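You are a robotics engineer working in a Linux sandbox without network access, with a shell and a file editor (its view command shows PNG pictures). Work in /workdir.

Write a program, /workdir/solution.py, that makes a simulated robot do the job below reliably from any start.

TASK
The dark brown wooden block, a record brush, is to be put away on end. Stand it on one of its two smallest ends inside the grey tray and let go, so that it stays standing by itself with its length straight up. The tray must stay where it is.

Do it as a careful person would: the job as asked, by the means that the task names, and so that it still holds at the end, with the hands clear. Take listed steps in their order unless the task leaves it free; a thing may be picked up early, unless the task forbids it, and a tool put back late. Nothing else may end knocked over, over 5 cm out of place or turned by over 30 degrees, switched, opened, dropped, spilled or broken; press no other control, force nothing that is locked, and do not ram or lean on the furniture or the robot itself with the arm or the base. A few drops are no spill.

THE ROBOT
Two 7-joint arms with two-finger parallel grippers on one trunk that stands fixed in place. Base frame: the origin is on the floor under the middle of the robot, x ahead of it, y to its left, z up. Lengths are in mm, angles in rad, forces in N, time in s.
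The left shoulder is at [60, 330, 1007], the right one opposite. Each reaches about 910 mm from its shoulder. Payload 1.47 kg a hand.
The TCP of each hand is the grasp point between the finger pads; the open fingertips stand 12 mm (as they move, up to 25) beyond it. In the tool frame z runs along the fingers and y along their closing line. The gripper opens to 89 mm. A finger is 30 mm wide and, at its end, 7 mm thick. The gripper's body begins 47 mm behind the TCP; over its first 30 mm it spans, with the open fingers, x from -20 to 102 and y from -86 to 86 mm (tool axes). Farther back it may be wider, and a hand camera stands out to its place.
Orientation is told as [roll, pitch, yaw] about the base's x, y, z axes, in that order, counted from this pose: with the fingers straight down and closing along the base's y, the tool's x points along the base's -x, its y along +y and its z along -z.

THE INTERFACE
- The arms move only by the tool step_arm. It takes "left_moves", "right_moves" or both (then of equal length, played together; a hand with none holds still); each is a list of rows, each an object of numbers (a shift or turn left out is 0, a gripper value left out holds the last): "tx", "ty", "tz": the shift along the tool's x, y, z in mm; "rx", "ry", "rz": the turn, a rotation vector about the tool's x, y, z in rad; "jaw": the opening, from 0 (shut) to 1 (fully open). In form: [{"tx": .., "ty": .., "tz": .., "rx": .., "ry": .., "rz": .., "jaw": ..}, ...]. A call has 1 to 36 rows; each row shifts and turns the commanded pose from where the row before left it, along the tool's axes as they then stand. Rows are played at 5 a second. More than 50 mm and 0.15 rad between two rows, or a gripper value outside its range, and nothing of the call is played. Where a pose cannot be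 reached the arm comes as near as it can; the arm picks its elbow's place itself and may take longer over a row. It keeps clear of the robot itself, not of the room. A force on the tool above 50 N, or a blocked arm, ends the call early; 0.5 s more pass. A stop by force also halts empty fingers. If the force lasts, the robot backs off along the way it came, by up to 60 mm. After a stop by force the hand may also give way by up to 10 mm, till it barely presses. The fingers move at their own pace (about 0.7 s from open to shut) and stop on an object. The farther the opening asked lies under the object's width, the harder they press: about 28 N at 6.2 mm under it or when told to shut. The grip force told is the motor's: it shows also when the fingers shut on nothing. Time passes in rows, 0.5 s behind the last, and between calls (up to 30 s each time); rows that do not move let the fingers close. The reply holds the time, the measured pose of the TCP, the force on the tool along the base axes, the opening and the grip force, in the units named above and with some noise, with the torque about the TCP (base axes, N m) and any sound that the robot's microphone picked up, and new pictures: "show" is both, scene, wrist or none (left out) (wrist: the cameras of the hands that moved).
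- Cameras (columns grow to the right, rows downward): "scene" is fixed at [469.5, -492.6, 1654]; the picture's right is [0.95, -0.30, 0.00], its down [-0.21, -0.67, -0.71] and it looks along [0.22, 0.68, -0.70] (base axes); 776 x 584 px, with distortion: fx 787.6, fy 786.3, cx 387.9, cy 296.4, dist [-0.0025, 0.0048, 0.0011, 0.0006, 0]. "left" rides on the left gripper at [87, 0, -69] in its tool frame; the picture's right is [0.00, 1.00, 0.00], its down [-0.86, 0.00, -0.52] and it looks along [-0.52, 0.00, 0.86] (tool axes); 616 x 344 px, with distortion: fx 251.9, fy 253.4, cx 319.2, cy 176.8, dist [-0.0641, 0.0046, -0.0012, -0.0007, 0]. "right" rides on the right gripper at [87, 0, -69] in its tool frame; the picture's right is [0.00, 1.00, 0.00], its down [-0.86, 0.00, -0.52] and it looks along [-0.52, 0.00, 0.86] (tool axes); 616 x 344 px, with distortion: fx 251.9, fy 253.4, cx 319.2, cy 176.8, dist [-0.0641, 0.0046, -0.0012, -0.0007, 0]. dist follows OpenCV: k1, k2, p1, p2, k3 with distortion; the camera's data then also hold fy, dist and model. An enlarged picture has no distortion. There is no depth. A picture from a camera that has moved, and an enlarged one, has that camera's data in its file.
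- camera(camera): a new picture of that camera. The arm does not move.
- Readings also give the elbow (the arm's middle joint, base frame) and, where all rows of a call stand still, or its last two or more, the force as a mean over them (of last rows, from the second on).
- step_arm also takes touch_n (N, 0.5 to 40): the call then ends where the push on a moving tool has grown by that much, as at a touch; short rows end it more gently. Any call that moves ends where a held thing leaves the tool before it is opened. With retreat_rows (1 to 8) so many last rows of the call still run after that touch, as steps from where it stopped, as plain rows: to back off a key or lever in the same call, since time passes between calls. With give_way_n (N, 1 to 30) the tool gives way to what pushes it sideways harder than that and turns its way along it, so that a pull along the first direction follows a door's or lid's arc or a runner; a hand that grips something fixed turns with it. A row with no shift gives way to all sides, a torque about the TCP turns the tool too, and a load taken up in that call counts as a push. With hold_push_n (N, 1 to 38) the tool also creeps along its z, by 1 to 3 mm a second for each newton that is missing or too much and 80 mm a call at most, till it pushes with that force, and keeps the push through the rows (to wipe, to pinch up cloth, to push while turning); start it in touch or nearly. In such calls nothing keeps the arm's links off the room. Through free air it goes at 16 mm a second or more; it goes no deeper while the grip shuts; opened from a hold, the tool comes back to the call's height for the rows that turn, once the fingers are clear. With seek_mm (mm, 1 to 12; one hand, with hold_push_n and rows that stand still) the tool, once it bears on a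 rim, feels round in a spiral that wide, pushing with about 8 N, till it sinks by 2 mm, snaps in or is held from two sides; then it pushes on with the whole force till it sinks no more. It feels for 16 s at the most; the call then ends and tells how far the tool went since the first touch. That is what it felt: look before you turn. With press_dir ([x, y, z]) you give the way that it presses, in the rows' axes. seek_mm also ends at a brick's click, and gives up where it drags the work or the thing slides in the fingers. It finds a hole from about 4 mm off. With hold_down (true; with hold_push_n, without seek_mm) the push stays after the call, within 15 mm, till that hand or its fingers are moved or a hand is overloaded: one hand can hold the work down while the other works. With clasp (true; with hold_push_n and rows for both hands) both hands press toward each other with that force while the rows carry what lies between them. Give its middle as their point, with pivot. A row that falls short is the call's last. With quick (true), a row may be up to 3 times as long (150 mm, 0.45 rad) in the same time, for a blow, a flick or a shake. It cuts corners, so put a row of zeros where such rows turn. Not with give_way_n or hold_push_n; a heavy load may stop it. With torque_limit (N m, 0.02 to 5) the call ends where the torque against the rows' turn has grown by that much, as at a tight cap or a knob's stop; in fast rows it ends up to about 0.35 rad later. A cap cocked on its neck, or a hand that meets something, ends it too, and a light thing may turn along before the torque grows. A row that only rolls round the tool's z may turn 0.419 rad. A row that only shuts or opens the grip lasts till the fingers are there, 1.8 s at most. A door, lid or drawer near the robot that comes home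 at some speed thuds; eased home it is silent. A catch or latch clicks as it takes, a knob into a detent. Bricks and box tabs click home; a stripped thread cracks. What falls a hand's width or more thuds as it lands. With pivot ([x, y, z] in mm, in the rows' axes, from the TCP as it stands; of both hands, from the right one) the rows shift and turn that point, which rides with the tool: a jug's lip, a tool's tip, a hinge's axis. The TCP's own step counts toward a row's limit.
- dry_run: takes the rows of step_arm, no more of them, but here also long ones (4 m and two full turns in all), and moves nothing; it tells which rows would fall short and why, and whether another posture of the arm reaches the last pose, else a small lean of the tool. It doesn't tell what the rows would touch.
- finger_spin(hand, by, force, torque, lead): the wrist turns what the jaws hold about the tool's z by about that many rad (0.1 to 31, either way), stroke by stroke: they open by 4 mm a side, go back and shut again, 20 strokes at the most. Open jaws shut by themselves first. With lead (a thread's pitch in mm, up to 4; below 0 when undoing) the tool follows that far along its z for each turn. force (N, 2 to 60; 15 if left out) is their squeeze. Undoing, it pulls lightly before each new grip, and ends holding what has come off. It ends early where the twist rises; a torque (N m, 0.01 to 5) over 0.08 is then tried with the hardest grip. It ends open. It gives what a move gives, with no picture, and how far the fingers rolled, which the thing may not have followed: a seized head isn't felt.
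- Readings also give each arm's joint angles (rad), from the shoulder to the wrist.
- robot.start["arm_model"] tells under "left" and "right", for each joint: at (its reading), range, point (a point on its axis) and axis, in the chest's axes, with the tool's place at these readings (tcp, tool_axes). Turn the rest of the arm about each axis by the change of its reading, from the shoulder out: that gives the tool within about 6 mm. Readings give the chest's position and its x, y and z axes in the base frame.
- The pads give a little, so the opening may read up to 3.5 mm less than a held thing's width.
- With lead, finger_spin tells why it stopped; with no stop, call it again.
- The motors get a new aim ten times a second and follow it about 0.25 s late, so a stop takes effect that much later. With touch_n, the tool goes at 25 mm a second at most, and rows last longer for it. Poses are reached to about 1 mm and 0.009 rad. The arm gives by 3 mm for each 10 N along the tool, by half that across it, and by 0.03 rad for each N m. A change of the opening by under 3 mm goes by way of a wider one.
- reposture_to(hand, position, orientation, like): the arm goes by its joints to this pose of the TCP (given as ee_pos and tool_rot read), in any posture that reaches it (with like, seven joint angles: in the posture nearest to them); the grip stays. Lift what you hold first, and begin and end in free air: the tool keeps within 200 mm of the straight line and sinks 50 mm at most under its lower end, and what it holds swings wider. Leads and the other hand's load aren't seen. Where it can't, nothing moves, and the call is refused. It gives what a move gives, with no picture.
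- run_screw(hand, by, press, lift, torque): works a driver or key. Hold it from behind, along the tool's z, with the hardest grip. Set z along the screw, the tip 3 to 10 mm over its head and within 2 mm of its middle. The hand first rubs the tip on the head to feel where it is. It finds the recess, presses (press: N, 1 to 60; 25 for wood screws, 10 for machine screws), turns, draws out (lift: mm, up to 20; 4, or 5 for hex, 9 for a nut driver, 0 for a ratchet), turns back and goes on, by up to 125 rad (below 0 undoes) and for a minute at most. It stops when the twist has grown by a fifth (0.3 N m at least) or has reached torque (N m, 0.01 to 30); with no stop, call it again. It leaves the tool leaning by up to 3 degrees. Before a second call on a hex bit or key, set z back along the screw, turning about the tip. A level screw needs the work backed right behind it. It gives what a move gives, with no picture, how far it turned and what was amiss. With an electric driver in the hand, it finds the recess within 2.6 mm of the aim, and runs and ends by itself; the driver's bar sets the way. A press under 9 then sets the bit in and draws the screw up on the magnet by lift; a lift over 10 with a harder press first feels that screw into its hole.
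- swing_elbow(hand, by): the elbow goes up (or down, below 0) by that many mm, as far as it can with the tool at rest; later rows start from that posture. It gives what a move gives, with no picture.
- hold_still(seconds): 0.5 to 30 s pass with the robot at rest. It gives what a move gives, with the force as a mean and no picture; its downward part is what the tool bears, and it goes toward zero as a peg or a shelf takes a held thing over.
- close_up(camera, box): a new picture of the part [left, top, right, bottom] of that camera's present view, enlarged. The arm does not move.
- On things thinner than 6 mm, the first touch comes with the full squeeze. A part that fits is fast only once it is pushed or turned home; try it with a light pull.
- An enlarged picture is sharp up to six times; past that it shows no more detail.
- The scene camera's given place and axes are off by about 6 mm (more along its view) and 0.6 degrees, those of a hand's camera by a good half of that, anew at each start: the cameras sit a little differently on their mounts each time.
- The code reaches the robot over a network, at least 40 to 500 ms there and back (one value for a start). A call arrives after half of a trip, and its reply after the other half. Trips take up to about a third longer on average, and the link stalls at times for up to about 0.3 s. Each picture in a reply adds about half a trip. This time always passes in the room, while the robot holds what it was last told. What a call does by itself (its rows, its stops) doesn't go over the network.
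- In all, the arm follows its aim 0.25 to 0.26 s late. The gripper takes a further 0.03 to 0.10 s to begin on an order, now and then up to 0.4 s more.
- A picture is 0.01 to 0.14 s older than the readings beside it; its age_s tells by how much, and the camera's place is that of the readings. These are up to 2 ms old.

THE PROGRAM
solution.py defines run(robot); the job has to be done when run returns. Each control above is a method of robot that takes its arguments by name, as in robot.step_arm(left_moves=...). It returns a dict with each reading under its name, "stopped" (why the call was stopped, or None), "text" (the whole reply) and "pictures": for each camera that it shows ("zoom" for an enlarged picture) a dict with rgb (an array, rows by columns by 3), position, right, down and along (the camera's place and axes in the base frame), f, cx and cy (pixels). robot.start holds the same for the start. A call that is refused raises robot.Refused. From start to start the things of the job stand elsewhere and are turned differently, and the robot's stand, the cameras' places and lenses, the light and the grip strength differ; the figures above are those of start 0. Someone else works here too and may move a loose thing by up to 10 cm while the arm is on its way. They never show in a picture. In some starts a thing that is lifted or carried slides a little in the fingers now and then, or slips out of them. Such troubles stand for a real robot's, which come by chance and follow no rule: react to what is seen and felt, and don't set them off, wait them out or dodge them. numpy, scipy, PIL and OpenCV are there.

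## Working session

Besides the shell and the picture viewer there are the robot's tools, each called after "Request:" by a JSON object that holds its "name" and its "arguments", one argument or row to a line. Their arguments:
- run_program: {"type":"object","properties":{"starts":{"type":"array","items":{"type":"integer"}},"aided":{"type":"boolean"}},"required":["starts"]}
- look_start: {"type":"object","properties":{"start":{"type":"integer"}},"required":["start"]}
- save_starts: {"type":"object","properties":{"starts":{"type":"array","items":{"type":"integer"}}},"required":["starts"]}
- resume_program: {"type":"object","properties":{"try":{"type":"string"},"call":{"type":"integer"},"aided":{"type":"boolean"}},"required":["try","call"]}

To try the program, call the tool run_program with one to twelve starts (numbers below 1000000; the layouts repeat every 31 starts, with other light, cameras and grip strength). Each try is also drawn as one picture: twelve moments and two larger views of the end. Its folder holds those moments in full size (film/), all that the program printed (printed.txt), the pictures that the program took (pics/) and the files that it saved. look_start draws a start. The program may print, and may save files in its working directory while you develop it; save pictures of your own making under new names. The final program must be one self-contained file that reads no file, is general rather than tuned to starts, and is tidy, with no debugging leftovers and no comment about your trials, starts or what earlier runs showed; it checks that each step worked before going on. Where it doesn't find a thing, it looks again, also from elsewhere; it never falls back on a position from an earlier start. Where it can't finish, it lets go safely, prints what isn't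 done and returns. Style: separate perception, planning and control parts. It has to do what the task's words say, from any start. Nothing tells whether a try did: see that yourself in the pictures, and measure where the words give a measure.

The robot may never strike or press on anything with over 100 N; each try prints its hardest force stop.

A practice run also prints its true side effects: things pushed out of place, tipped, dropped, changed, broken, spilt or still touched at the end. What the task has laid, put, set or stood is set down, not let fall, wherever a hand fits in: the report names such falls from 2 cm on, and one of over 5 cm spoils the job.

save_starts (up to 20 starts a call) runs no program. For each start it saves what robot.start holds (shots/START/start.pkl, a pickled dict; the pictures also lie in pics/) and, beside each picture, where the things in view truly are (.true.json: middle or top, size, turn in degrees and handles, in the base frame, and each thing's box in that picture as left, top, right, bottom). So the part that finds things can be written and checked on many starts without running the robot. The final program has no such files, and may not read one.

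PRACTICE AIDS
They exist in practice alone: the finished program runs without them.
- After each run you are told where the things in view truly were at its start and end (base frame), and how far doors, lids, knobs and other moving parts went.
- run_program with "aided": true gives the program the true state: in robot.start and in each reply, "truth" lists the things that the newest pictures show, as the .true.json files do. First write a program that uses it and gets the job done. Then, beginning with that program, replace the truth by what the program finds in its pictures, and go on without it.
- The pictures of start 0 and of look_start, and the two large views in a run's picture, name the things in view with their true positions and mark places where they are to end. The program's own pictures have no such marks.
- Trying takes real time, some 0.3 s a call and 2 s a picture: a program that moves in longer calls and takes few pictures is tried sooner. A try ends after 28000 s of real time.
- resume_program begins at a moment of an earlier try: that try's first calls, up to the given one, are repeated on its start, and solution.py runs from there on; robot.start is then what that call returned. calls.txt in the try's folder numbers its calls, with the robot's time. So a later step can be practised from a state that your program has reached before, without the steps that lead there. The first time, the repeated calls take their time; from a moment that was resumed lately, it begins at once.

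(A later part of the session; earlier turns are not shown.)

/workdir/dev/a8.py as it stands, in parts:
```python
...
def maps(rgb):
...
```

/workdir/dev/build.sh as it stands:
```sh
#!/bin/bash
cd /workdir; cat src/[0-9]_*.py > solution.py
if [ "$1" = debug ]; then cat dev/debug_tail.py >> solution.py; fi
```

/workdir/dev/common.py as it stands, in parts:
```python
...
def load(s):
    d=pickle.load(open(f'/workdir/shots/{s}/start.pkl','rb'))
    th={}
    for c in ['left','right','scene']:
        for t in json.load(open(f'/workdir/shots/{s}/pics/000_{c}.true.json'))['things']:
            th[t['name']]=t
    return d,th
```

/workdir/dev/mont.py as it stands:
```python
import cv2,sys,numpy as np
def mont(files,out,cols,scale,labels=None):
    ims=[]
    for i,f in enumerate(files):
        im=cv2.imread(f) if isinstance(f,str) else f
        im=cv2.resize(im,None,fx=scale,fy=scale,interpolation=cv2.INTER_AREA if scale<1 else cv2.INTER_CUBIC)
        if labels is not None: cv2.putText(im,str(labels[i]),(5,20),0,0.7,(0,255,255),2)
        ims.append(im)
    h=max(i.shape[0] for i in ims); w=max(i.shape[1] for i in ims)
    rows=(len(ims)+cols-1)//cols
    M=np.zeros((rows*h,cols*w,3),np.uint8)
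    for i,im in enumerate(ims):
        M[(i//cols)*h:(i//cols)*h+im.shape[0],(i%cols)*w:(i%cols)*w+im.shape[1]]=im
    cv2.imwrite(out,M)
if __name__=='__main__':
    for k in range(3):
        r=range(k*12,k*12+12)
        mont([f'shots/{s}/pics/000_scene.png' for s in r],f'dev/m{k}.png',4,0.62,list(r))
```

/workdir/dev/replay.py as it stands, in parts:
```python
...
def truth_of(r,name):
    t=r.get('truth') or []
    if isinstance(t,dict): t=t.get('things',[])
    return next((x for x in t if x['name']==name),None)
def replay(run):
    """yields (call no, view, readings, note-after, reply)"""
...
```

```bash
cd /workdir && cut -c1-210 runs/007_start11/printed.txt | head -75; echo; cut -c1-210 runs/007_start1/printed.txt | head -20
```

```text
#0 survey (8.2s): [882.9  -3.3 862. ] yaw 93 el 0.0 | err [ 3.9 -2.3 -4. ] yaw 1.0 truetilt 0 tray [ 3.4 -2.2 -4. ]
#0 grasp (0.1s): right depth -2.0 h 34.4 slant 27.0 area 360 skew 48 open 89 slack 19 gap 85.1
#7 find_brush (1.9s): [878.1   0.7 865.3] yaw 93 el 0.0 | err [-0.9  1.7 -0.7] yaw 0.9 truetilt 0 tray [-0.5  0.1 -0.7]
#7 grasp (0.2s): right depth -2.0 h 28.4 slant 27.0 area 503 skew 48 open 89 slack 22 gap 82.0
#9 find_brush (0.3s): [880.3   0.8 865.3] yaw 93 el 0.0 | err [ 1.3  1.8 -0.7] yaw 0.9 truetilt 0 tray [-0.5  0.1 -0.7]
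#9 grasp (0.1s): right depth -2.0 h 28.4 slant 27.0 area 503 skew 48 open 89 slack 20 gap 83.5
#13 straddle (0.1s): True z 878.4 q [-0.   1.3  0.8  0.9  0.1  0.2 -1. ]
#15 measure_hold (0.1s): depth -2.9 h 33.4 slant 25.3 area 365 w 34.0 [913.1  11.  859.6] yaw 45 el -1.2 | err [ 4.1  4.  -6.4] yaw -0.1 truetilt 0 tray [-0.5  0.1 -0.7]
#16 choose_carry (0.6s): upright True goal [668.7 115.4 960.2] head 16 slack 44
   #26 step_arm stopped: stopped in row 9 (right hand): the held thing left the tool; the comma [0.9, 0.5, 0.4] [0.2, 1.0, 0.3]
Trying again: a move was stopped in row 9 (right hand): the held thing left the tool; the commanded pose is now the measured one
#22 find_brush (6.3s): [899.4  -0.  865.1] yaw 44 el 0.0 | err [ 0.4  1.  -0.9] yaw -0.6 truetilt 0 tray [-0.4  0.1 -0.9]
#22 grasp (0.1s): right depth 6.0 h 29.7 slant 32.0 area 627 skew 6 open 89 slack 28 gap 76.6
#24 find_brush (0.3s): [899.6  -0.2 865.1] yaw 46 el 0.0 | err [ 0.6  0.8 -0.9] yaw 0.9 truetilt 0 tray [-0.4  0.1 -0.9]
#24 grasp (0.1s): right depth 6.0 h 29.7 slant 32.0 area 627 skew 6 open 89 slack 27 gap 79.0
#28 straddle (0.1s): True z 879.4 q [ 0.   1.2  0.6  1.   0.1  0.1 -0.8]
#30 measure_hold (0.1s): depth 7.2 h 35.5 slant 33.0 area 469 w 34.0 [902.8  -2.8 860.9] yaw 40 el 1.3 | err [ 1.8  1.2 -5.1] yaw -0.8 truetilt 1 tray [-0.4  0.1 -0.9]
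#31 choose_carry (0.7s): upright True goal [680.8 101.2 949.9] head 76 slack 46
   #48 step_arm stopped: stopped in row 7 (right hand): the held thing left the tool; the comma [0.0, 0.3, 0.7] [-0.2, -0.4, -0.2]
Trying again: a move was stopped in row 7 (right hand): the held thing left the tool; the commanded pose is now the measured one
#37 find_brush (5.7s): [900.   -3.6 865.5] yaw 40 el 0.0 | err [ 0.   1.4 -0.5] yaw 1.0 truetilt 0 tray [-0.9  0.3 -0.5]
#37 grasp (0.2s): right depth 14.0 h 29.7 slant 32.0 area 730 skew 6 open 89 slack 25 gap 75.0
#39 find_brush (0.3s): [901.4  -4.6 865.5] yaw 40 el 0.0 | err [ 1.4  0.4 -0.5] yaw 0.8 truetilt 0 tray [-0.9  0.3 -0.5]
#39 grasp (0.2s): right depth 14.0 h 29.7 slant 32.0 area 730 skew 6 open 89 slack 24 gap 76.4
#43 straddle (0.1s): True z 879.8 q [ 0.1  1.2  0.5  1.   0.1  0.1 -0.6]
#45 measure_hold (0.1s): depth 14.5 h 31.1 slant 29.1 area 676 w 34.4 [903.9  -6.4 863.2] yaw 34 el -2.7 | err [ 1.9  1.6 -2.8] yaw -0.1 truetilt 0 tray [-0.9  0.3 -0.5]
#46 choose_carry (0.5s): upright True goal [678.9 106.6 943. ] head 66 slack 49
   #70 step_arm stopped: stopped in row 10 (right hand): the held thing left the tool; the comm [-0.4, -0.5, 0.2] [-0.5, 0.3, 0.1]
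Trying again: a move was stopped in row 10 (right hand): the held thing left the tool; the commanded pose is now the measured one
#52 find_brush (3.9s): [898.6   0.3 865.5] yaw 33 el 0.0 | err [ 0.6  2.3 -0.5] yaw 0.1 truetilt 0 tray [-0.9  0.3 -0.5]
#52 grasp (0.2s): right depth 14.0 h 29.7 slant 32.0 area 730 skew 6 open 89 slack 29 gap 63.5
#54 find_brush (0.2s): [899.1  -0.4 865.5] yaw 34 el 0.0 | err [ 1.1  1.6 -0.5] yaw 0.7 truetilt 0 tray [-0.9  0.3 -0.5]
#54 grasp (0.2s): right depth 14.0 h 29.7 slant 32.0 area 730 skew 6 open 89 slack 28 gap 64.7
#58 straddle (0.1s): True z 879.5 q [ 0.2  1.2  0.2  1.   0.1 -0.  -0.4]
#60 measure_hold (0.1s): depth 15.8 h 35.0 slant 32.8 area 548 w 33.9 [901.5  -3.  860.9] yaw 28 el 0.7 | err [ 1.5  1.  -5.1] yaw -0.4 truetilt 0 tray [-0.9  0.3 -0.5]
#61 choose_carry (0.6s): upright True goal [680.4 101.9 941.7] head 76 slack 47
   #92 step_arm stopped: stopped in row 8 (right hand): the held thing left the tool; the comma [-0.5, 0.7, -0.4] [1.6, 0.2, 1.5]
Trying again: a move was stopped in row 8 (right hand): the held thing left the tool; the commanded pose is now the measured one
#67 find_brush (3.4s): [895.   -2.7 865.4] yaw 31 el 0.0 | err [ 1.   2.3 -0.6] yaw 0.8 truetilt 0 tray [-0.8  0.3 -0.6]
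#67 grasp (0.2s): right depth 14.0 h 29.7 slant 32.0 area 730 skew 0 open 89 slack 34 gap 63.6
#69 find_brush (0.2s): [895.5  -3.6 865.4] yaw 31 el 0.0 | err [ 1.5  1.4 -0.6] yaw 0.6 truetilt 0 tray [-0.8  0.3 -0.6]
#69 grasp (0.2s): right depth 14.0 h 29.7 slant 32.0 area 730 skew 0 open 89 slack 34 gap 64.3
#73 straddle (0.1s): True z 878.6 q [ 0.2  1.2  0.4  1.1  0.1 -0.  -0.5]
#75 measure_hold (0.1s): depth 14.1 h 36.8 slant 34.4 area 479 w 34.1 [896.1  -2.9 859.5] yaw 31 el 2.5 | err [ 2.1  1.1 -6.5] yaw 0.1 truetilt 0 tray [-0.8  0.3 -0.6]
#76 choose_carry (0.6s): upright True goal [680.  100.2 943.3] head 76 slack 52
#78 measure_hold (0.5s): depth 8.2 h 10.7 slant -0.8 area 819 w 34.1 [746.8  86.4 949.8] yaw 60 el -50.6 | err [-0.2  5.4 -2.2] yaw 54.8 truetilt 85 tray [-0.7  4.5 -2.5]
#78 choose_carry (0.0s): upright True None
#78 choose_carry (0.1s): upright False None
Trying again: no way was found to carry the brush
#83 find_brush (4.8s): [780.5  69.  901.5] yaw 105 el -90.0 | err [ 0.5  1.  -0.5] yaw -3.9 truetilt 90 tray [-0.8  0.2 -0.5]
#83 grasp (0.2s): right depth 22.0 h 30.9 slant 38.0 area 740 skew 0 open 89 slack 42 gap 35.2
#88 find_brush (3.5s): [782.3  68.  901.6] yaw 109 el -90.0 | err [ 2.3 -0.  -0.4] yaw 0.0 truetilt 90 tray [-1.1  0.2 -0.4]
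#88 grasp (0.2s): right depth 22.0 h 31.9 slant 45.0 area 725 skew 0 open 89 slack 64 gap 22.3
#90 find_brush (0.1s): [784.4  71.  901.6] yaw 112 el -90.0 | err [ 4.4  3.  -0.4] yaw 2.7 truetilt 90 tray [-1.1  0.2 -0.4]
#90 grasp (0.2s): left depth 22.0 h 30.9 slant 38.0 area 740 skew 0 open 89 slack 58 gap 34.8
#98 find_brush (5.2s): [782.7  68.9 901.6] yaw 106 el -90.0 | err [ 2.7  0.9 -0.4] yaw -2.7 truetilt 90 tray [-1.3 -4.2 -0.4]
#98 grasp (0.2s): left depth 22.0 h 30.9 slant 38.0 area 740 skew 0 open 89 slack 69 gap 35.6
#100 find_brush (0.1s): [783.1  69.1 901.6] yaw 105 el -90.0 | err [ 3.1  1.1 -0.4] yaw -3.6 truetilt 90 tray [-1.3 -4.2 -0.4]
#100 grasp (0.2s): left depth 22.0 h 30.9 slant 38.0 area 740 skew 0 open 89 slack 70 gap 35.5
#104 straddle (0.1s): True z 931.5 q [ 0.7  0.7 -0.3  1.3 -0.4  0.6 -2.1]
#106 measure_hold (0.4s): depth 20.4 h 33.3 slant 38.4 area 661 w 32.0 [785.6  69.8 899.9] yaw -108 el -89.6 | err [ 5.6  1.8 -2.1] yaw -22.7 truetilt 90 tray [-1.3 -4.2 -0.4]
#107 choose_carry (0.3s): upright True goal [667.7 112.5 937.2] head 11 slack 187
#109 measure_hold (0.7s): depth -28.5 h 22.8 slant 22.5 area 0 w 32.0 [697.  117.1 905. ] yaw 11 el -74.0 | err [ 11.    3.1 -11. ] yaw 2.9 truetilt 89 tray [ 17.9  25.7 -11.9]
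#110 choose_carry (0.4s): upright True goal [626.1 188.  974.6] head 6 slack 191
#112 measure_hold (0.2s): depth -28.9 h 22.9 slant 22.5 area 0 w 32.0 [631.6 188.  936.6] yaw 51 el -89.8 | err [  7.6   2.  -13.4] yaw 23.8 truetilt 89 tray [ 2.2 -0.9 -1.4]
#113 choose_carry (0.5s): upright True goal [610.2 162.7 985.5] head 3 slack 195
#115 measure_hold (0.1s): depth -28.8 h 23.7 slant 22.8 area 0 w 32.0 [618.7 164.1 946.7] yaw -172 el -89.4 | err [  8.7   1.1 -14.3] yaw -16.7 truetilt 89 tray [ 2.4 -1.2 -1.4]
#116 choose_carry (0.5s): upright True goal [609.7 162.4 985.4] head 3 slack 197
   #178 step_arm stopped: stopped in row 28 (left hand): the force on the tool changed by as muc [-0.3, 0.1, -0.1] [-0.1, -0.3, 0.6]
#119 lower (0.0s): dz -12.1 F [-0.3, 0.1, -0.1]
#120 measure_hold (0.1s): depth -28.7 h 21.7 slant 21.9 area 0 w 32.0 [617.5 163.4 892.8] yaw 3 el -88.6 | err [  8.5   1.4 -13.2] yaw -36.6 truetilt 89 tray [ 3.  -1.1 -1.3]
#125 find_brush (7.3s): [611.5 161.  901.8] yaw 3 el -88.6 | err [ 2.5 -0.  -4.2] yaw 87.6 truetilt 90 tray [ 4.7 -1.2 -4.6]
Done: the brush stands on end in the tray.

#0 survey (8.1s): [828.1  41.3 860.8] yaw 53 el 0.0 | err [-0.9 -0.7 -5.2] yaw -0.2 truetilt 0 tray [ 1.4 -0.6 -5.2]
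#0 grasp (1.5s): right depth 22.0 h 37.9 slant 45.0 area 488 skew 6 open 89 slack 38 gap 2.7
#7 find_brush (8.2s): [830.6  42.9 863.9] yaw 54 el 0.0 | err [ 1.6  0.9 -2.1] yaw 0.9 truetilt 0 tray [-2.1  0.2 -2.1]
#7 grasp (1.1s): right depth 6.0 h 37.9 slant 45.0 area 439 skew 0 open 52 slack 41 gap 5.4
#9 find_brush (0.1s): [829.9  43.  865.2] yaw 53 el 0.0 | err [ 0.9  1.  -0.8] yaw 0.4 truetilt 0 tray [ 0.6  1.1 -0.8]
#9 grasp (1.2s): right depth 6.0 h 37.9 slant 45.0 area 439 skew 0 open 46 slack 43 gap 5.8
#13 straddle (0.3s): True z 886.6 q [ 0.1  1.   0.4  1.1  0.2  0.4 -0.9]
#15 measure_hold (0.1s): depth 5.1 h 41.2 slant 45.0 area 331 w 34.1 [830.3  43.8 861.2] yaw 53 el -0.3 | err [ 1.3  1.8 -4.8] yaw 0.2 truetilt 0 tray [ 0.8  1.2 -0.8]
#16 choose_carry (0.7s): upright True goal [733.2 115.6 952.1] head 13 slack 56
#18 measure_hold (0.1s): depth 7.1 h 43.8 slant 47.9 area 276 w 34.1 [772.7 107.6 952.2] yaw 102 el -55.0 | err [ 4.7 -0.4 -1.8] yaw 4.1 truetilt 78 tray [ 1.5  0.5 -0.8]
#19 choose_carry (0.4s): upright True goal [731.4 114.4 950.1] head 13 slack 65
#21 measure_hold (0.1s): depth 7.7 h 45.3 slant 49.1 area 242 w 34.1 [759.9 120.7 947.6] yaw -173 el -88.9 | err [ 5.9  0.7 -0.4] yaw -14.1 truetilt 93 tray [ 1.   0.5 -0.8]
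#22 choose_carry (0.4s): upright True goal [729.4 113.9 949.5] head 13 slack 70
   #38 step_arm stopped: stopped in row 17 (right hand): the force on the tool changed by as mu [0.0, 1.0, 0.6] [0.3, 0.4, 1.0]
#25 lower (0.0s): dz 0.7 F [0.3, 0.4, 1.0]
#26 measure_hold (0.1s): depth 7.3 h 44.8 slant 48.5 area 257 w 34.1 [757.9 120.5 906. ] yaw 8 el -89.2 | err [ 5.9  1.5 -1. ] yaw -6.3 truetilt 94 tray [ 1.2  0.7 -0.8]
#31 find_brush (5.1s): [791.1 124.9 867.4] yaw 27 el 0.0 | err [ 4.1  0.9 -3.6] yaw -0.7 truetilt 90 tray [-1.3 -0.5 -2.6]
#31 grasp (0.2s): right depth 22.0 h 31.9 slant 45.0 area 725 skew 0 open 60 slack 45 gap 12.0
#36 find_brush (1.5s): [790.1 125.3 867.4] yaw 27 el 0.0 | err [ 3.1  1.3 -3.6] yaw -0.5 truetilt 90 tray [-1.2 -0.6 -2.6]
#36 grasp (0.2s): right depth 22.0 h 31.9 slant 45.0 area 725 skew 0 open 60 slack 46 gap 13.0
```

View /workdir/runs/007_start11/film.png

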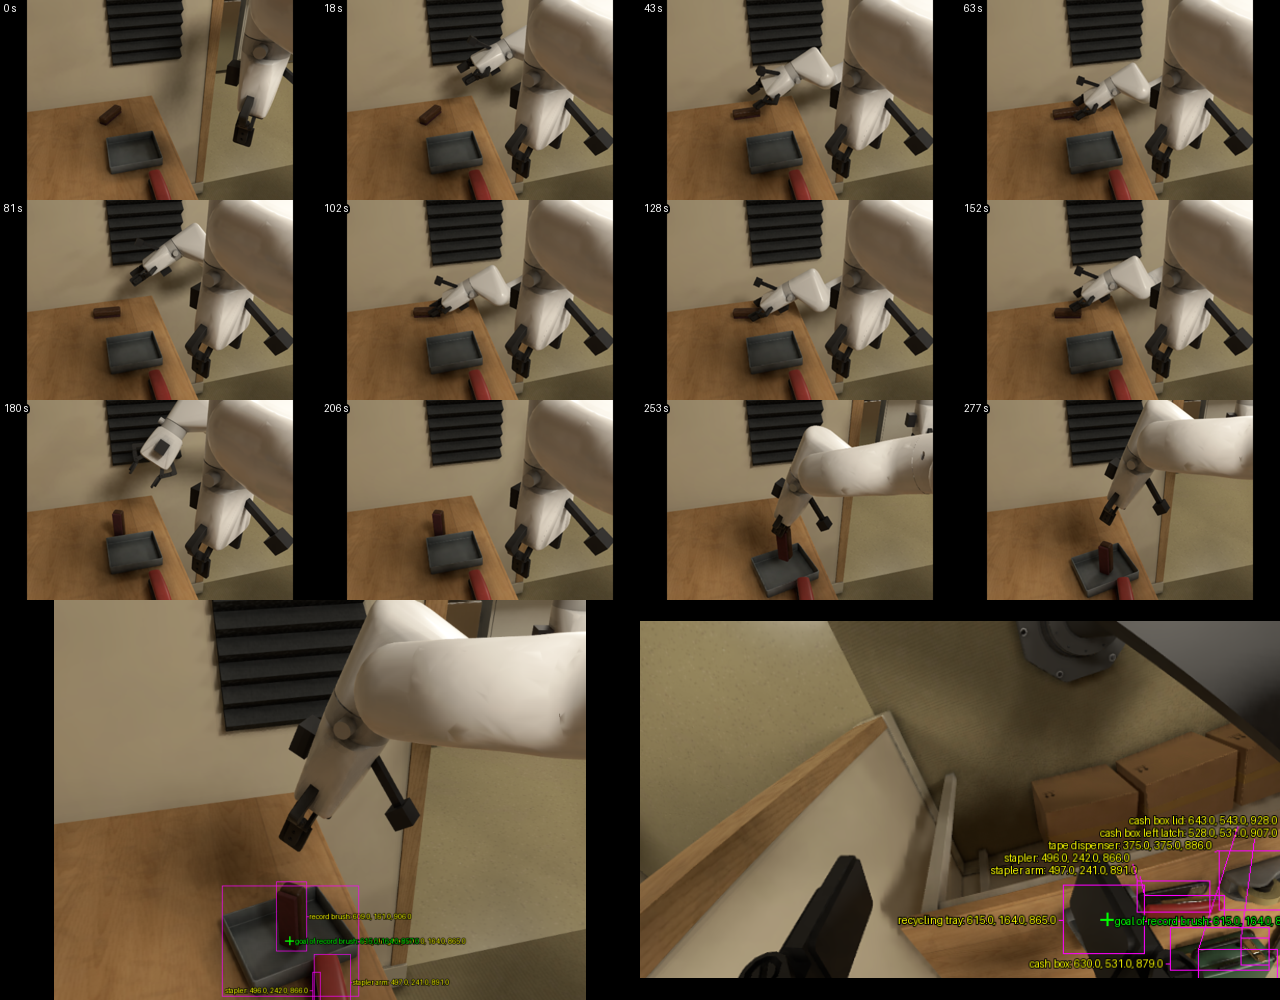

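```bash
cd /workdir/dev && cat > t9.py <<'E'
from replay import *
for run in sys.argv[1:]:
  L=pickle.load(open(glob.glob(f'/workdir/runs/{run}/log.pkl')[0],'rb'));n=-1;print(run)
  for name,k,r in L:
    if name=='note': continue
    n+=1
    if name=='step_arm':
        h='left' if 'left_moves' in k else 'right'
        if r[h+'_finger_force']>1 or r['stopped']:
            b=truth_of(r,'record brush')
            print(n,h,len(k[h+'_moves']),'t',r['clock'],'w',r[h+'_grip_width'],'F',r[h+'_finger_force'],r[h+'_ee_pos'],r[h+'_force'],r[h+'_moment'],(r['stopped'] or '')[:55],[ (a,v) for a,v in r.items() if not a.startswith(('left_','right_','chest')) and a not in('truth','pictures','text','clock','stopped')],b and b['centre'])
E
python3 t9.py 007_start11 007_start1 007_start13 007_start6| cut -c1-260
```

```text
007_start11
14 right 10 t 35.7 w 34.0 F 20.3 [874.5, -27.5, 878.2] [0.1, 0.2, 0.2] [0.01, -0.03, 0.03]  [("right joints allow a turn about the tool's z of", [4.538, -2.618])] [909.0, 7.0, 866.0]
17 right 29 t 39.7 w 0.0 F 20.2 [852.4, -11.5, 946.8] [0.2, 1.0, 0.3] [-0.03, 0.01, -0.02] stopped in row 9 (right hand): the held thing left the  [("right joints allow a turn about the tool's z of", [4.712, -2.618]), ('stopped in row 9 (right hand)', 'the hel
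29 right 10 t 69.8 w 34.0 F 22.3 [868.3, -32.0, 879.4] [-0.2, 0.2, -0.1] [0.01, 0.0, 0.0]  [("right joints allow a turn about the tool's z of", [4.363, -2.793])] [901.0, -4.0, 866.0]
32 right 29 t 73.5 w 0.1 F 19.8 [857.0, -22.9, 937.9] [-0.2, -0.4, -0.2] [0.01, -0.05, -0.03] stopped in row 7 (right hand): the held thing left the  [("right joints allow a turn about the tool's z of", [4.014, -3.142]), ('stopped in row 7 (right hand)', 'the 
44 right 10 t 101.3 w 34.4 F 20.8 [873.4, -26.9, 880.0] [-0.5, -0.6, -0.4] [0.0, 0.03, 0.02]  [("right joints allow a turn about the tool's z of", [4.189, -3.142])] [902.0, -8.0, 866.0]
47 right 29 t 105.3 w 0.1 F 18.4 [847.6, -10.0, 941.3] [-0.5, 0.3, 0.1] [-0.01, -0.03, -0.04] stopped in row 10 (right hand): the held thing left the [("right joints allow a turn about the tool's z of", [3.665, -3.491]), ('stopped in row 10 (right hand)', 'the
59 right 10 t 132.5 w 33.9 F 20.2 [869.2, -19.9, 879.5] [-0.6, -0.4, 2.0] [-0.04, -0.03, 0.02]  [("right joints allow a turn about the tool's z of", [4.014, -3.491])] [900.0, -4.0, 866.0]
62 right 31 t 136.4 w 0.0 F 20.2 [851.2, -8.7, 937.7] [1.6, 0.2, 1.5] [-0.04, 0.07, 0.03] stopped in row 8 (right hand): the held thing left the  [("right joints allow a turn about the tool's z of", [3.665, -3.665]), ('stopped in row 8 (right hand)', 'the held
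74 right 10 t 162.8 w 34.1 F 20.0 [863.0, -23.0, 878.6] [-0.1, 0.7, -0.5] [0.03, 0.01, 0.01]  [("right joints allow a turn about the tool's z of", [4.189, -3.316])] [894.0, -4.0, 866.0]
77 right 31 t 171.3 w 34.1 F 20.7 [730.4, 66.6, 985.7] [-0.2, 0.7, -0.8] [-0.01, 0.06, 0.01]  [("right joints allow a turn about the tool's z of", [1.92, -4.887])] [747.0, 81.0, 952.0]
105 left 10 t 232.5 w 32.0 F 24.8 [769.0, 65.4, 931.5] [0.1, -0.3, -0.2] [0.03, 0.0, 0.0]  [("left joints allow a turn about the tool's z of", [1.047, -5.934])] [780.0, 68.0, 902.0]
108 left 23 t 239.4 w 32.0 F 25.1 [668.8, 111.6, 980.5] [1.4, 0.8, -0.2] [-0.06, -0.12, -0.04]  [("left joints allow a turn about the tool's z of", [1.047, -6.109])] [686.0, 114.0, 916.0]
111 left 22 t 246.5 w 32.0 F 24.6 [624.5, 187.0, 1017.5] [-0.6, 0.0, -0.2] [0.02, 0.02, -0.03]  [("left joints allow a turn about the tool's z of", [0.349, -5.76])] [624.0, 186.0, 950.0]
114 left 21 t 253.0 w 32.0 F 23.9 [611.9, 163.8, 1027.6] [0.1, 1.3, 0.0] [-0.01, 0.0, 0.01]  [("left joints allow a turn about the tool's z of", [0.349, -5.76])] [610.0, 163.0, 961.0]
117 left 21 t 259.3 w 32.0 F 24.7 [609.4, 160.8, 1028.7] [0.0, 0.2, -0.4] [0.01, -0.01, 0.01]  [("left joints allow a turn about the tool's z of", [0.349, -5.76])] [608.0, 160.0, 962.0]
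118 left 11 t 262.4 w 32.0 F 24.5 [609.9, 162.8, 997.7] [0.2, 0.0, -0.1] [0.02, 0.01, -0.04]  [("left joints allow a turn about the tool's z of", [0.349, -5.76])] [609.0, 162.0, 931.0]
119 left 33 t 268.7 w 32.0 F 25.2 [609.9, 163.0, 973.3] [-0.3, 0.1, -0.1] [0.0, -0.03, -0.01] stopped in row 28 (left hand): the force on the tool ch [("left joints allow a turn about the tool's z of", [0.349, -5.76]), ('stopped in row 28 (left hand)', "the fo
007_start1
14 right 5 t 46.0 w 34.1 F 27.3 [802.3, 6.4, 886.6] [-0.3, 0.4, -0.8] [0.03, 0.02, 0.02]  [("right joints allow a turn about the tool's z of", [4.189, -2.618])] [829.0, 42.0, 866.0]
17 right 31 t 55.0 w 34.1 F 27.7 [751.3, 86.2, 995.6] [-0.6, 0.2, -0.4] [-0.04, 0.0, 0.01]  [("right joints allow a turn about the tool's z of", [5.585, -1.396])] [768.0, 108.0, 954.0]
20 right 21 t 61.7 w 34.1 F 27.5 [732.2, 114.3, 992.5] [-0.3, -0.2, -0.4] [-0.01, 0.01, -0.02]  [("right joints allow a turn about the tool's z of", [6.109, -0.873])] [755.0, 120.0, 949.0]
23 right 21 t 68.4 w 34.1 F 27.3 [729.1, 113.4, 993.6] [0.1, 1.5, -1.0] [-0.03, 0.03, 0.0]  [("right joints allow a turn about the tool's z of", [6.109, -1.047])] [752.0, 119.0, 950.0]
24 right 11 t 71.5 w 34.1 F 27.2 [728.9, 113.3, 962.5] [-0.4, 0.8, 0.0] [0.01, -0.01, 0.0]  [("right joints allow a turn about the tool's z of", [6.109, -1.047])] [752.0, 119.0, 919.0]
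25 right 34 t 75.7 w 34.1 F 27.1 [729.2, 114.0, 950.2] [0.3, 0.4, 1.0] [0.0, -0.06, 0.01] stopped in row 17 (right hand): the force on the tool c [("right joints allow a turn about the tool's z of", [6.109, -1.047]), ('stopped in row 17 (right hand)', "the for
43 right 7 t 113.8 w 32.0 F 27.9 [761.9, 111.3, 883.3] [0.2, 0.3, 0.5] [-0.01, 0.0, 0.01]  [("right joints allow a turn about the tool's z of", [3.491, -3.84])] [787.0, 124.0, 871.0]
46 right 29 t 122.6 w 32.0 F 27.6 [755.4, 109.1, 975.3] [0.6, 0.9, -0.2] [0.0, 0.0, -0.01]  [("right joints allow a turn about the tool's z of", [1.745, -5.236])] [773.0, 113.0, 951.0]
49 right 21 t 129.3 w 32.0 F 27.5 [747.4, 111.4, 980.2] [0.2, -0.1, -0.3] [-0.01, 0.01, 0.01]  [("right joints allow a turn about the tool's z of", [0.524, -6.283])] [755.0, 119.0, 951.0]
52 right 21 t 136.2 w 32.0 F 27.6 [748.0, 112.0, 977.6] [-0.3, 0.6, -0.4] [0.0, 0.03, 0.01]  [("right joints allow a turn about the tool's z of", [0.524, -6.283])] [756.0, 119.0, 949.0]
53 right 10 t 139.1 w 32.0 F 27.0 [749.0, 113.4, 947.7] [-0.2, 0.4, -0.2] [-0.03, 0.02, 0.01]  [("right joints allow a turn about the tool's z of", [0.524, -6.283])] [757.0, 121.0, 919.0]
54 right 33 t 143.6 w 32.0 F 28.0 [748.6, 112.5, 935.3] [0.2, 0.4, 0.0] [0.04, -0.04, 0.01] stopped in row 18 (right hand): the force on the tool c [("right joints allow a turn about the tool's z of", [0.698, -6.283]), ('stopped in row 18 (right hand)', "the f
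007_start13
11 left 10 t 34.6 w 34.2 F 26.0 [653.4, -289.8, 875.9] [0.4, -0.3, 3.6] [0.05, 0.06, 0.01]  [("left joints allow a turn about the tool's z of", [4.363, -2.793])] [683.0, -303.0, 866.0]
14 left 29 t 43.0 w 34.2 F 26.1 [655.1, -98.2, 972.0] [0.4, -1.5, -0.1] [0.03, 0.01, -0.02]  [("left joints allow a turn about the tool's z of", [2.269, -4.887])] [677.0, -106.0, 942.0]
17 left 21 t 49.9 w 34.2 F 26.4 [654.3, -1.9, 989.5] [-0.3, 0.0, 0.6] [-0.01, -0.01, -0.05]  [("left joints allow a turn about the tool's z of", [1.047, -5.76])] [665.0, 0.0, 953.0]
20 left 21 t 56.5 w 34.2 F 26.1 [654.9, -1.3, 987.7] [0.0, -1.1, -0.3] [0.01, 0.01, 0.01]  [("left joints allow a turn about the tool's z of", [1.047, -5.76])] [667.0, 1.0, 952.0]
21 left 11 t 59.6 w 34.2 F 26.6 [654.3, -2.6, 955.4] [0.5, -0.1, 0.1] [0.06, 0.0, -0.01]  [("left joints allow a turn about the tool's z of", [1.047, -5.76])] [666.0, 0.0, 918.0]
22 left 33 t 63.1 w 34.2 F 26.2 [653.9, -2.0, 943.5] [1.3, -0.3, 0.1] [0.02, 0.0, 0.03] stopped in row 13 (left hand): the force on the tool ch [("left joints allow a turn about the tool's z of", [1.047, -5.76]), ('stopped in row 13 (left hand)', "the force on
007_start6
14 right 10 t 37.1 w 33.9 F 22.7 [881.0, -65.8, 882.2] [-0.4, 0.3, 0.5] [-0.02, 0.01, 0.02]  [("right joints allow a turn about the tool's z of", [2.269, -4.538])] [920.0, -76.0, 866.0]
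17 right 36 t 46.0 w 33.9 F 22.3 [700.8, 82.3, 994.7] [0.6, 0.0, -0.5] [0.0, 0.01, 0.01]  [("right joints allow a turn about the tool's z of", [1.047, -5.585])] [713.0, 94.0, 951.0]
18 right 1 t 46.8 w 33.9 F 22.4 [700.9, 82.4, 995.4] [-0.3, -0.1, -1.6] [-0.02, -0.02, 0.01]  [("right joints allow a turn about the tool's z of", [1.047, -5.585])] [713.0, 94.0, 952.0]
21 right 21 t 52.5 w 33.9 F 22.4 [678.9, 99.1, 993.4] [-0.3, -0.5, -0.7] [0.0, -0.02, 0.01]  [("right joints allow a turn about the tool's z of", [0.873, -5.76])] [686.0, 115.0, 950.0]
24 right 21 t 58.3 w 33.9 F 22.1 [676.7, 102.5, 993.7] [0.0, 0.7, -1.2] [0.02, -0.04, 0.01]  [("right joints allow a turn about the tool's z of", [0.873, -5.76])] [684.0, 118.0, 950.0]
25 right 11 t 61.4 w 33.9 F 22.5 [677.7, 98.4, 962.5] [0.3, -0.7, 0.0] [0.0, 0.01, 0.01]  [("right joints allow a turn about the tool's z of", [0.873, -5.76])] [685.0, 114.0, 919.0]
26 right 32 t 65.4 w 33.9 F 22.6 [678.4, 100.0, 949.5] [0.1, 0.5, 0.9] [0.01, -0.05, -0.02] stopped in row 17 (right hand): the force on the tool c [("right joints allow a turn about the tool's z of", [0.873, -5.76]), ('stopped in row 17 (right hand)', "the fo
```

```bash
cd /workdir/dev && ./build.sh && python3 replay.py 007_start11 75 78 106 109 112 120
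```

```text
{'scene': array([0., 0., 0.]), 'left': array([-5.3, -1. , -1.4]), 'right': array([ 0.4, -1.3,  5.1])}
```

View /workdir/dev/m5.png

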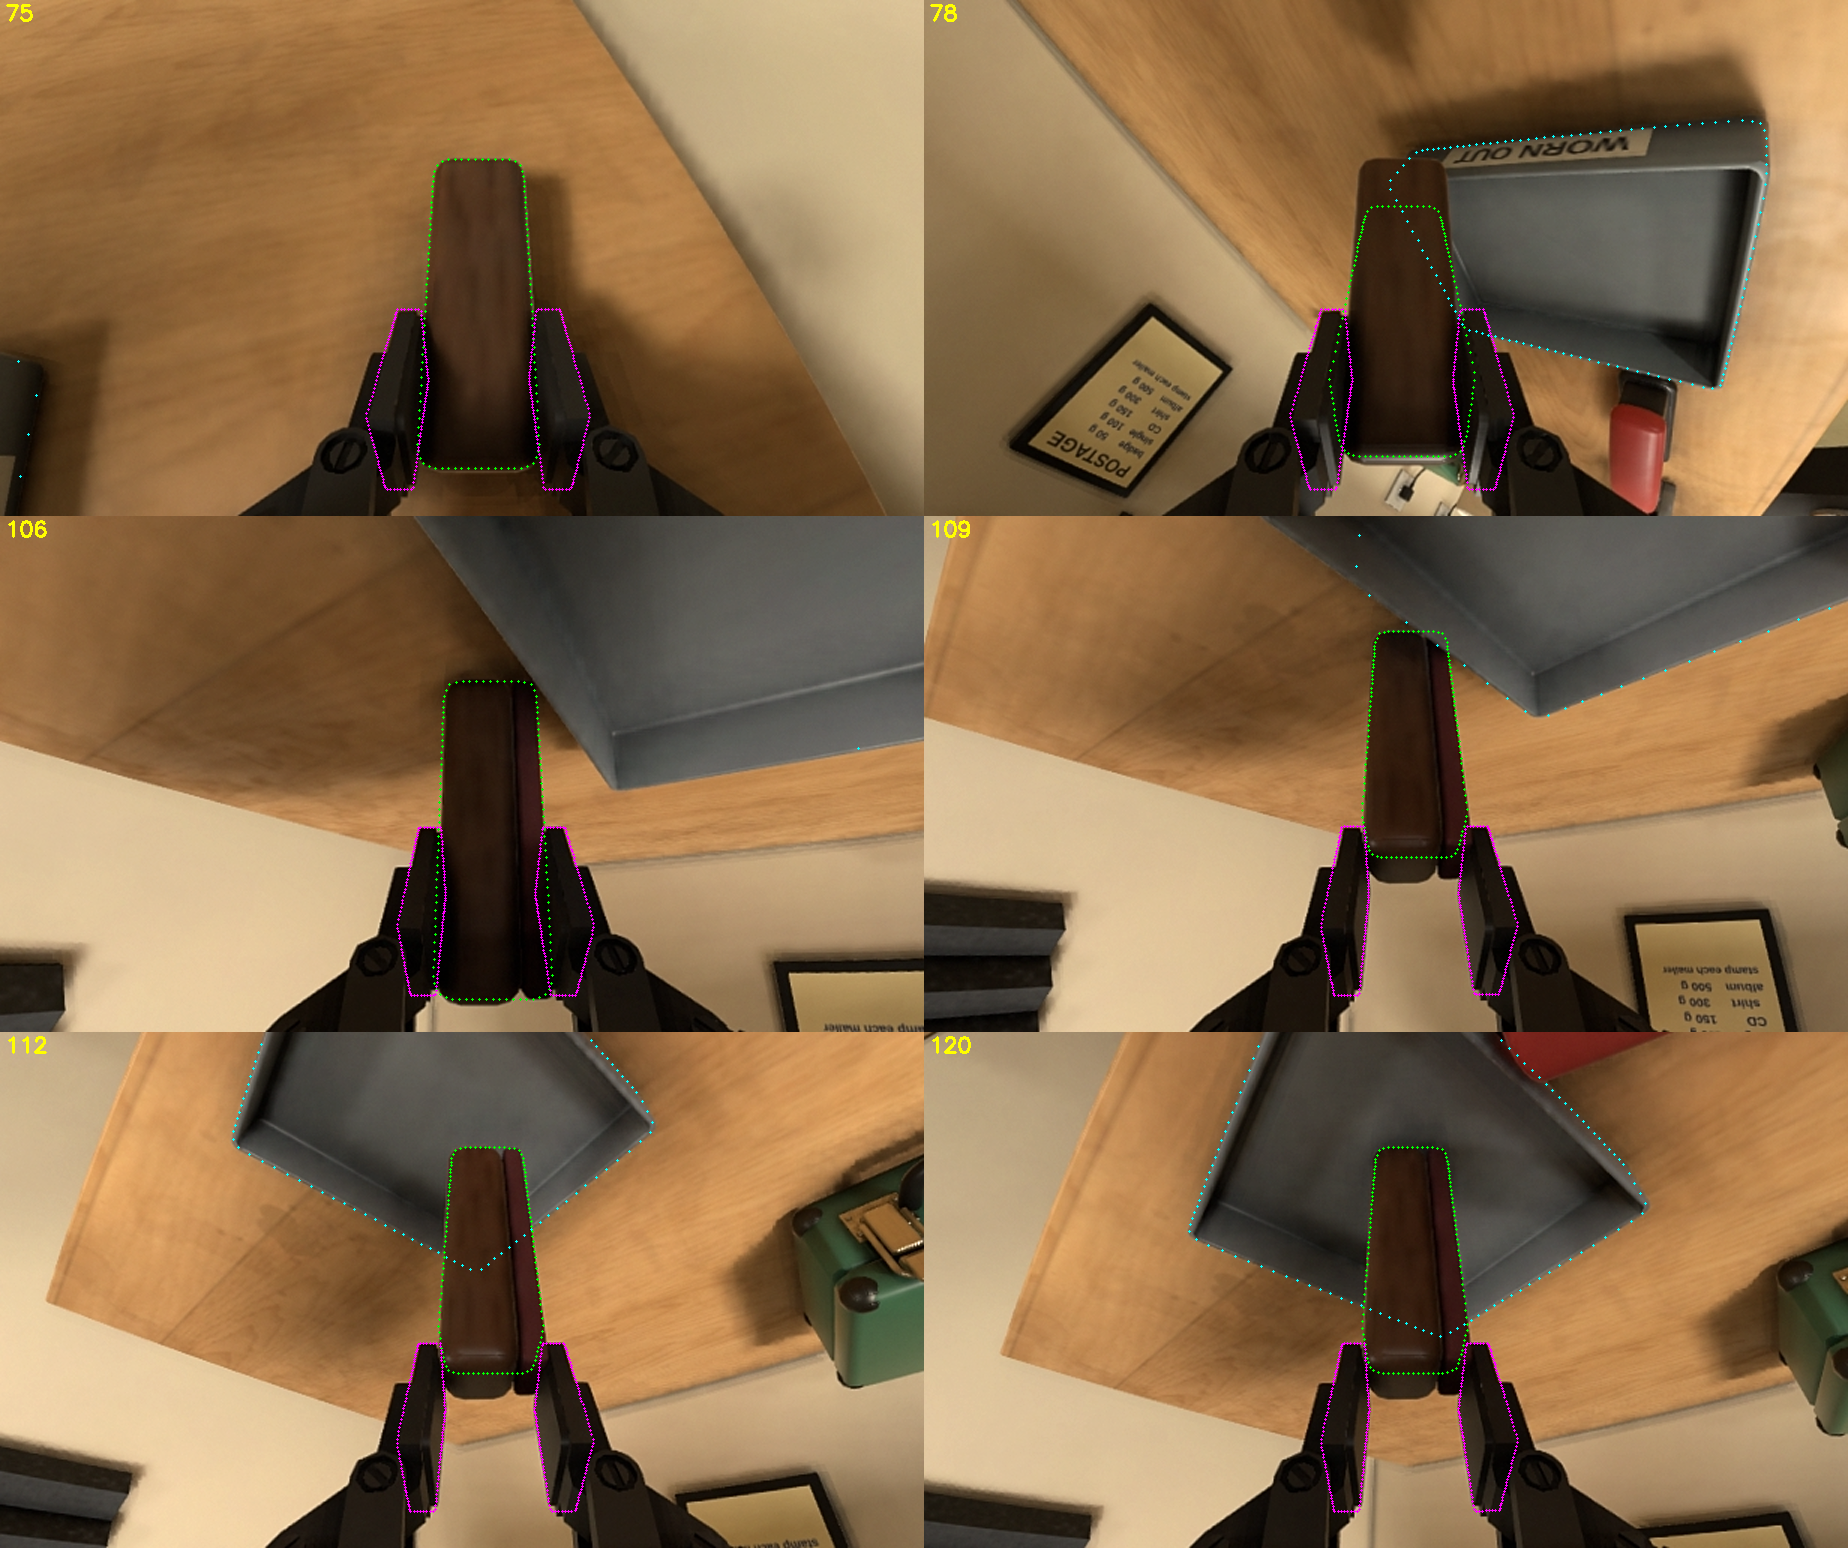

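```bash
cd /workdir/dev && cat > t10.py <<'E'
from replay import *
ims=[];lab=[]
for a in sys.argv[1:]:
    run,ns=a.split(':');eyes,out,L=replay(run)
    for n,v,R,note,r in out:
        if str(n) in ns.split(','):
            im=v.rgb.astype('u1')[...,::-1];m=(np.dstack([v.maps['tray'],v.maps['desk'],v.maps['brush']])*255).astype('u1')
            if v.camera!='scene': im,m=im[:,150:470],m[:,150:470]
            ims+=[np.clip(im*1.5,0,255).astype('u1'),m.copy()];lab+=[run[4:]+' '+str(n),'']
mont(ims,'m5.png',6,1,lab)
E
python3 t10.py 007_start11:75,78,106,109 007_start1/:15,18,21 007_start30:15,21 007_start13:12,15 007_start21:15
```

```text
Traceback (most recent call last):
  File "/workdir/dev/t10.py", line 4, in <module>
    run,ns=a.split(':');eyes,out,L=replay(run)
                                   ~~~~~~^^^^^
  File "/workdir/dev/replay.py", line 11, in replay
    L=pickle.load(open(glob.glob(f'/workdir/runs/{run}*/log.pkl')[0],'rb'))
                       ~~~~~~~~~~~~~~~~~~~~~~~~~~~~~~~~~~~~~~~~~~^^^
IndexError: list index out of range
```

```bash
cd /workdir/dev && sed -i "s#glob.glob(f'/workdir/runs/{run}\*/log.pkl')\[0\]#sorted(glob.glob(f'/workdir/runs/{run}*/log.pkl'),key=len)[0]#" replay.py && python3 t10.py 007_start11:75,78,106,109 007_start1:15,18,21 007_start30:15,21 007_start13:12,15 007_start21:15
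```

```text
(no output)
```

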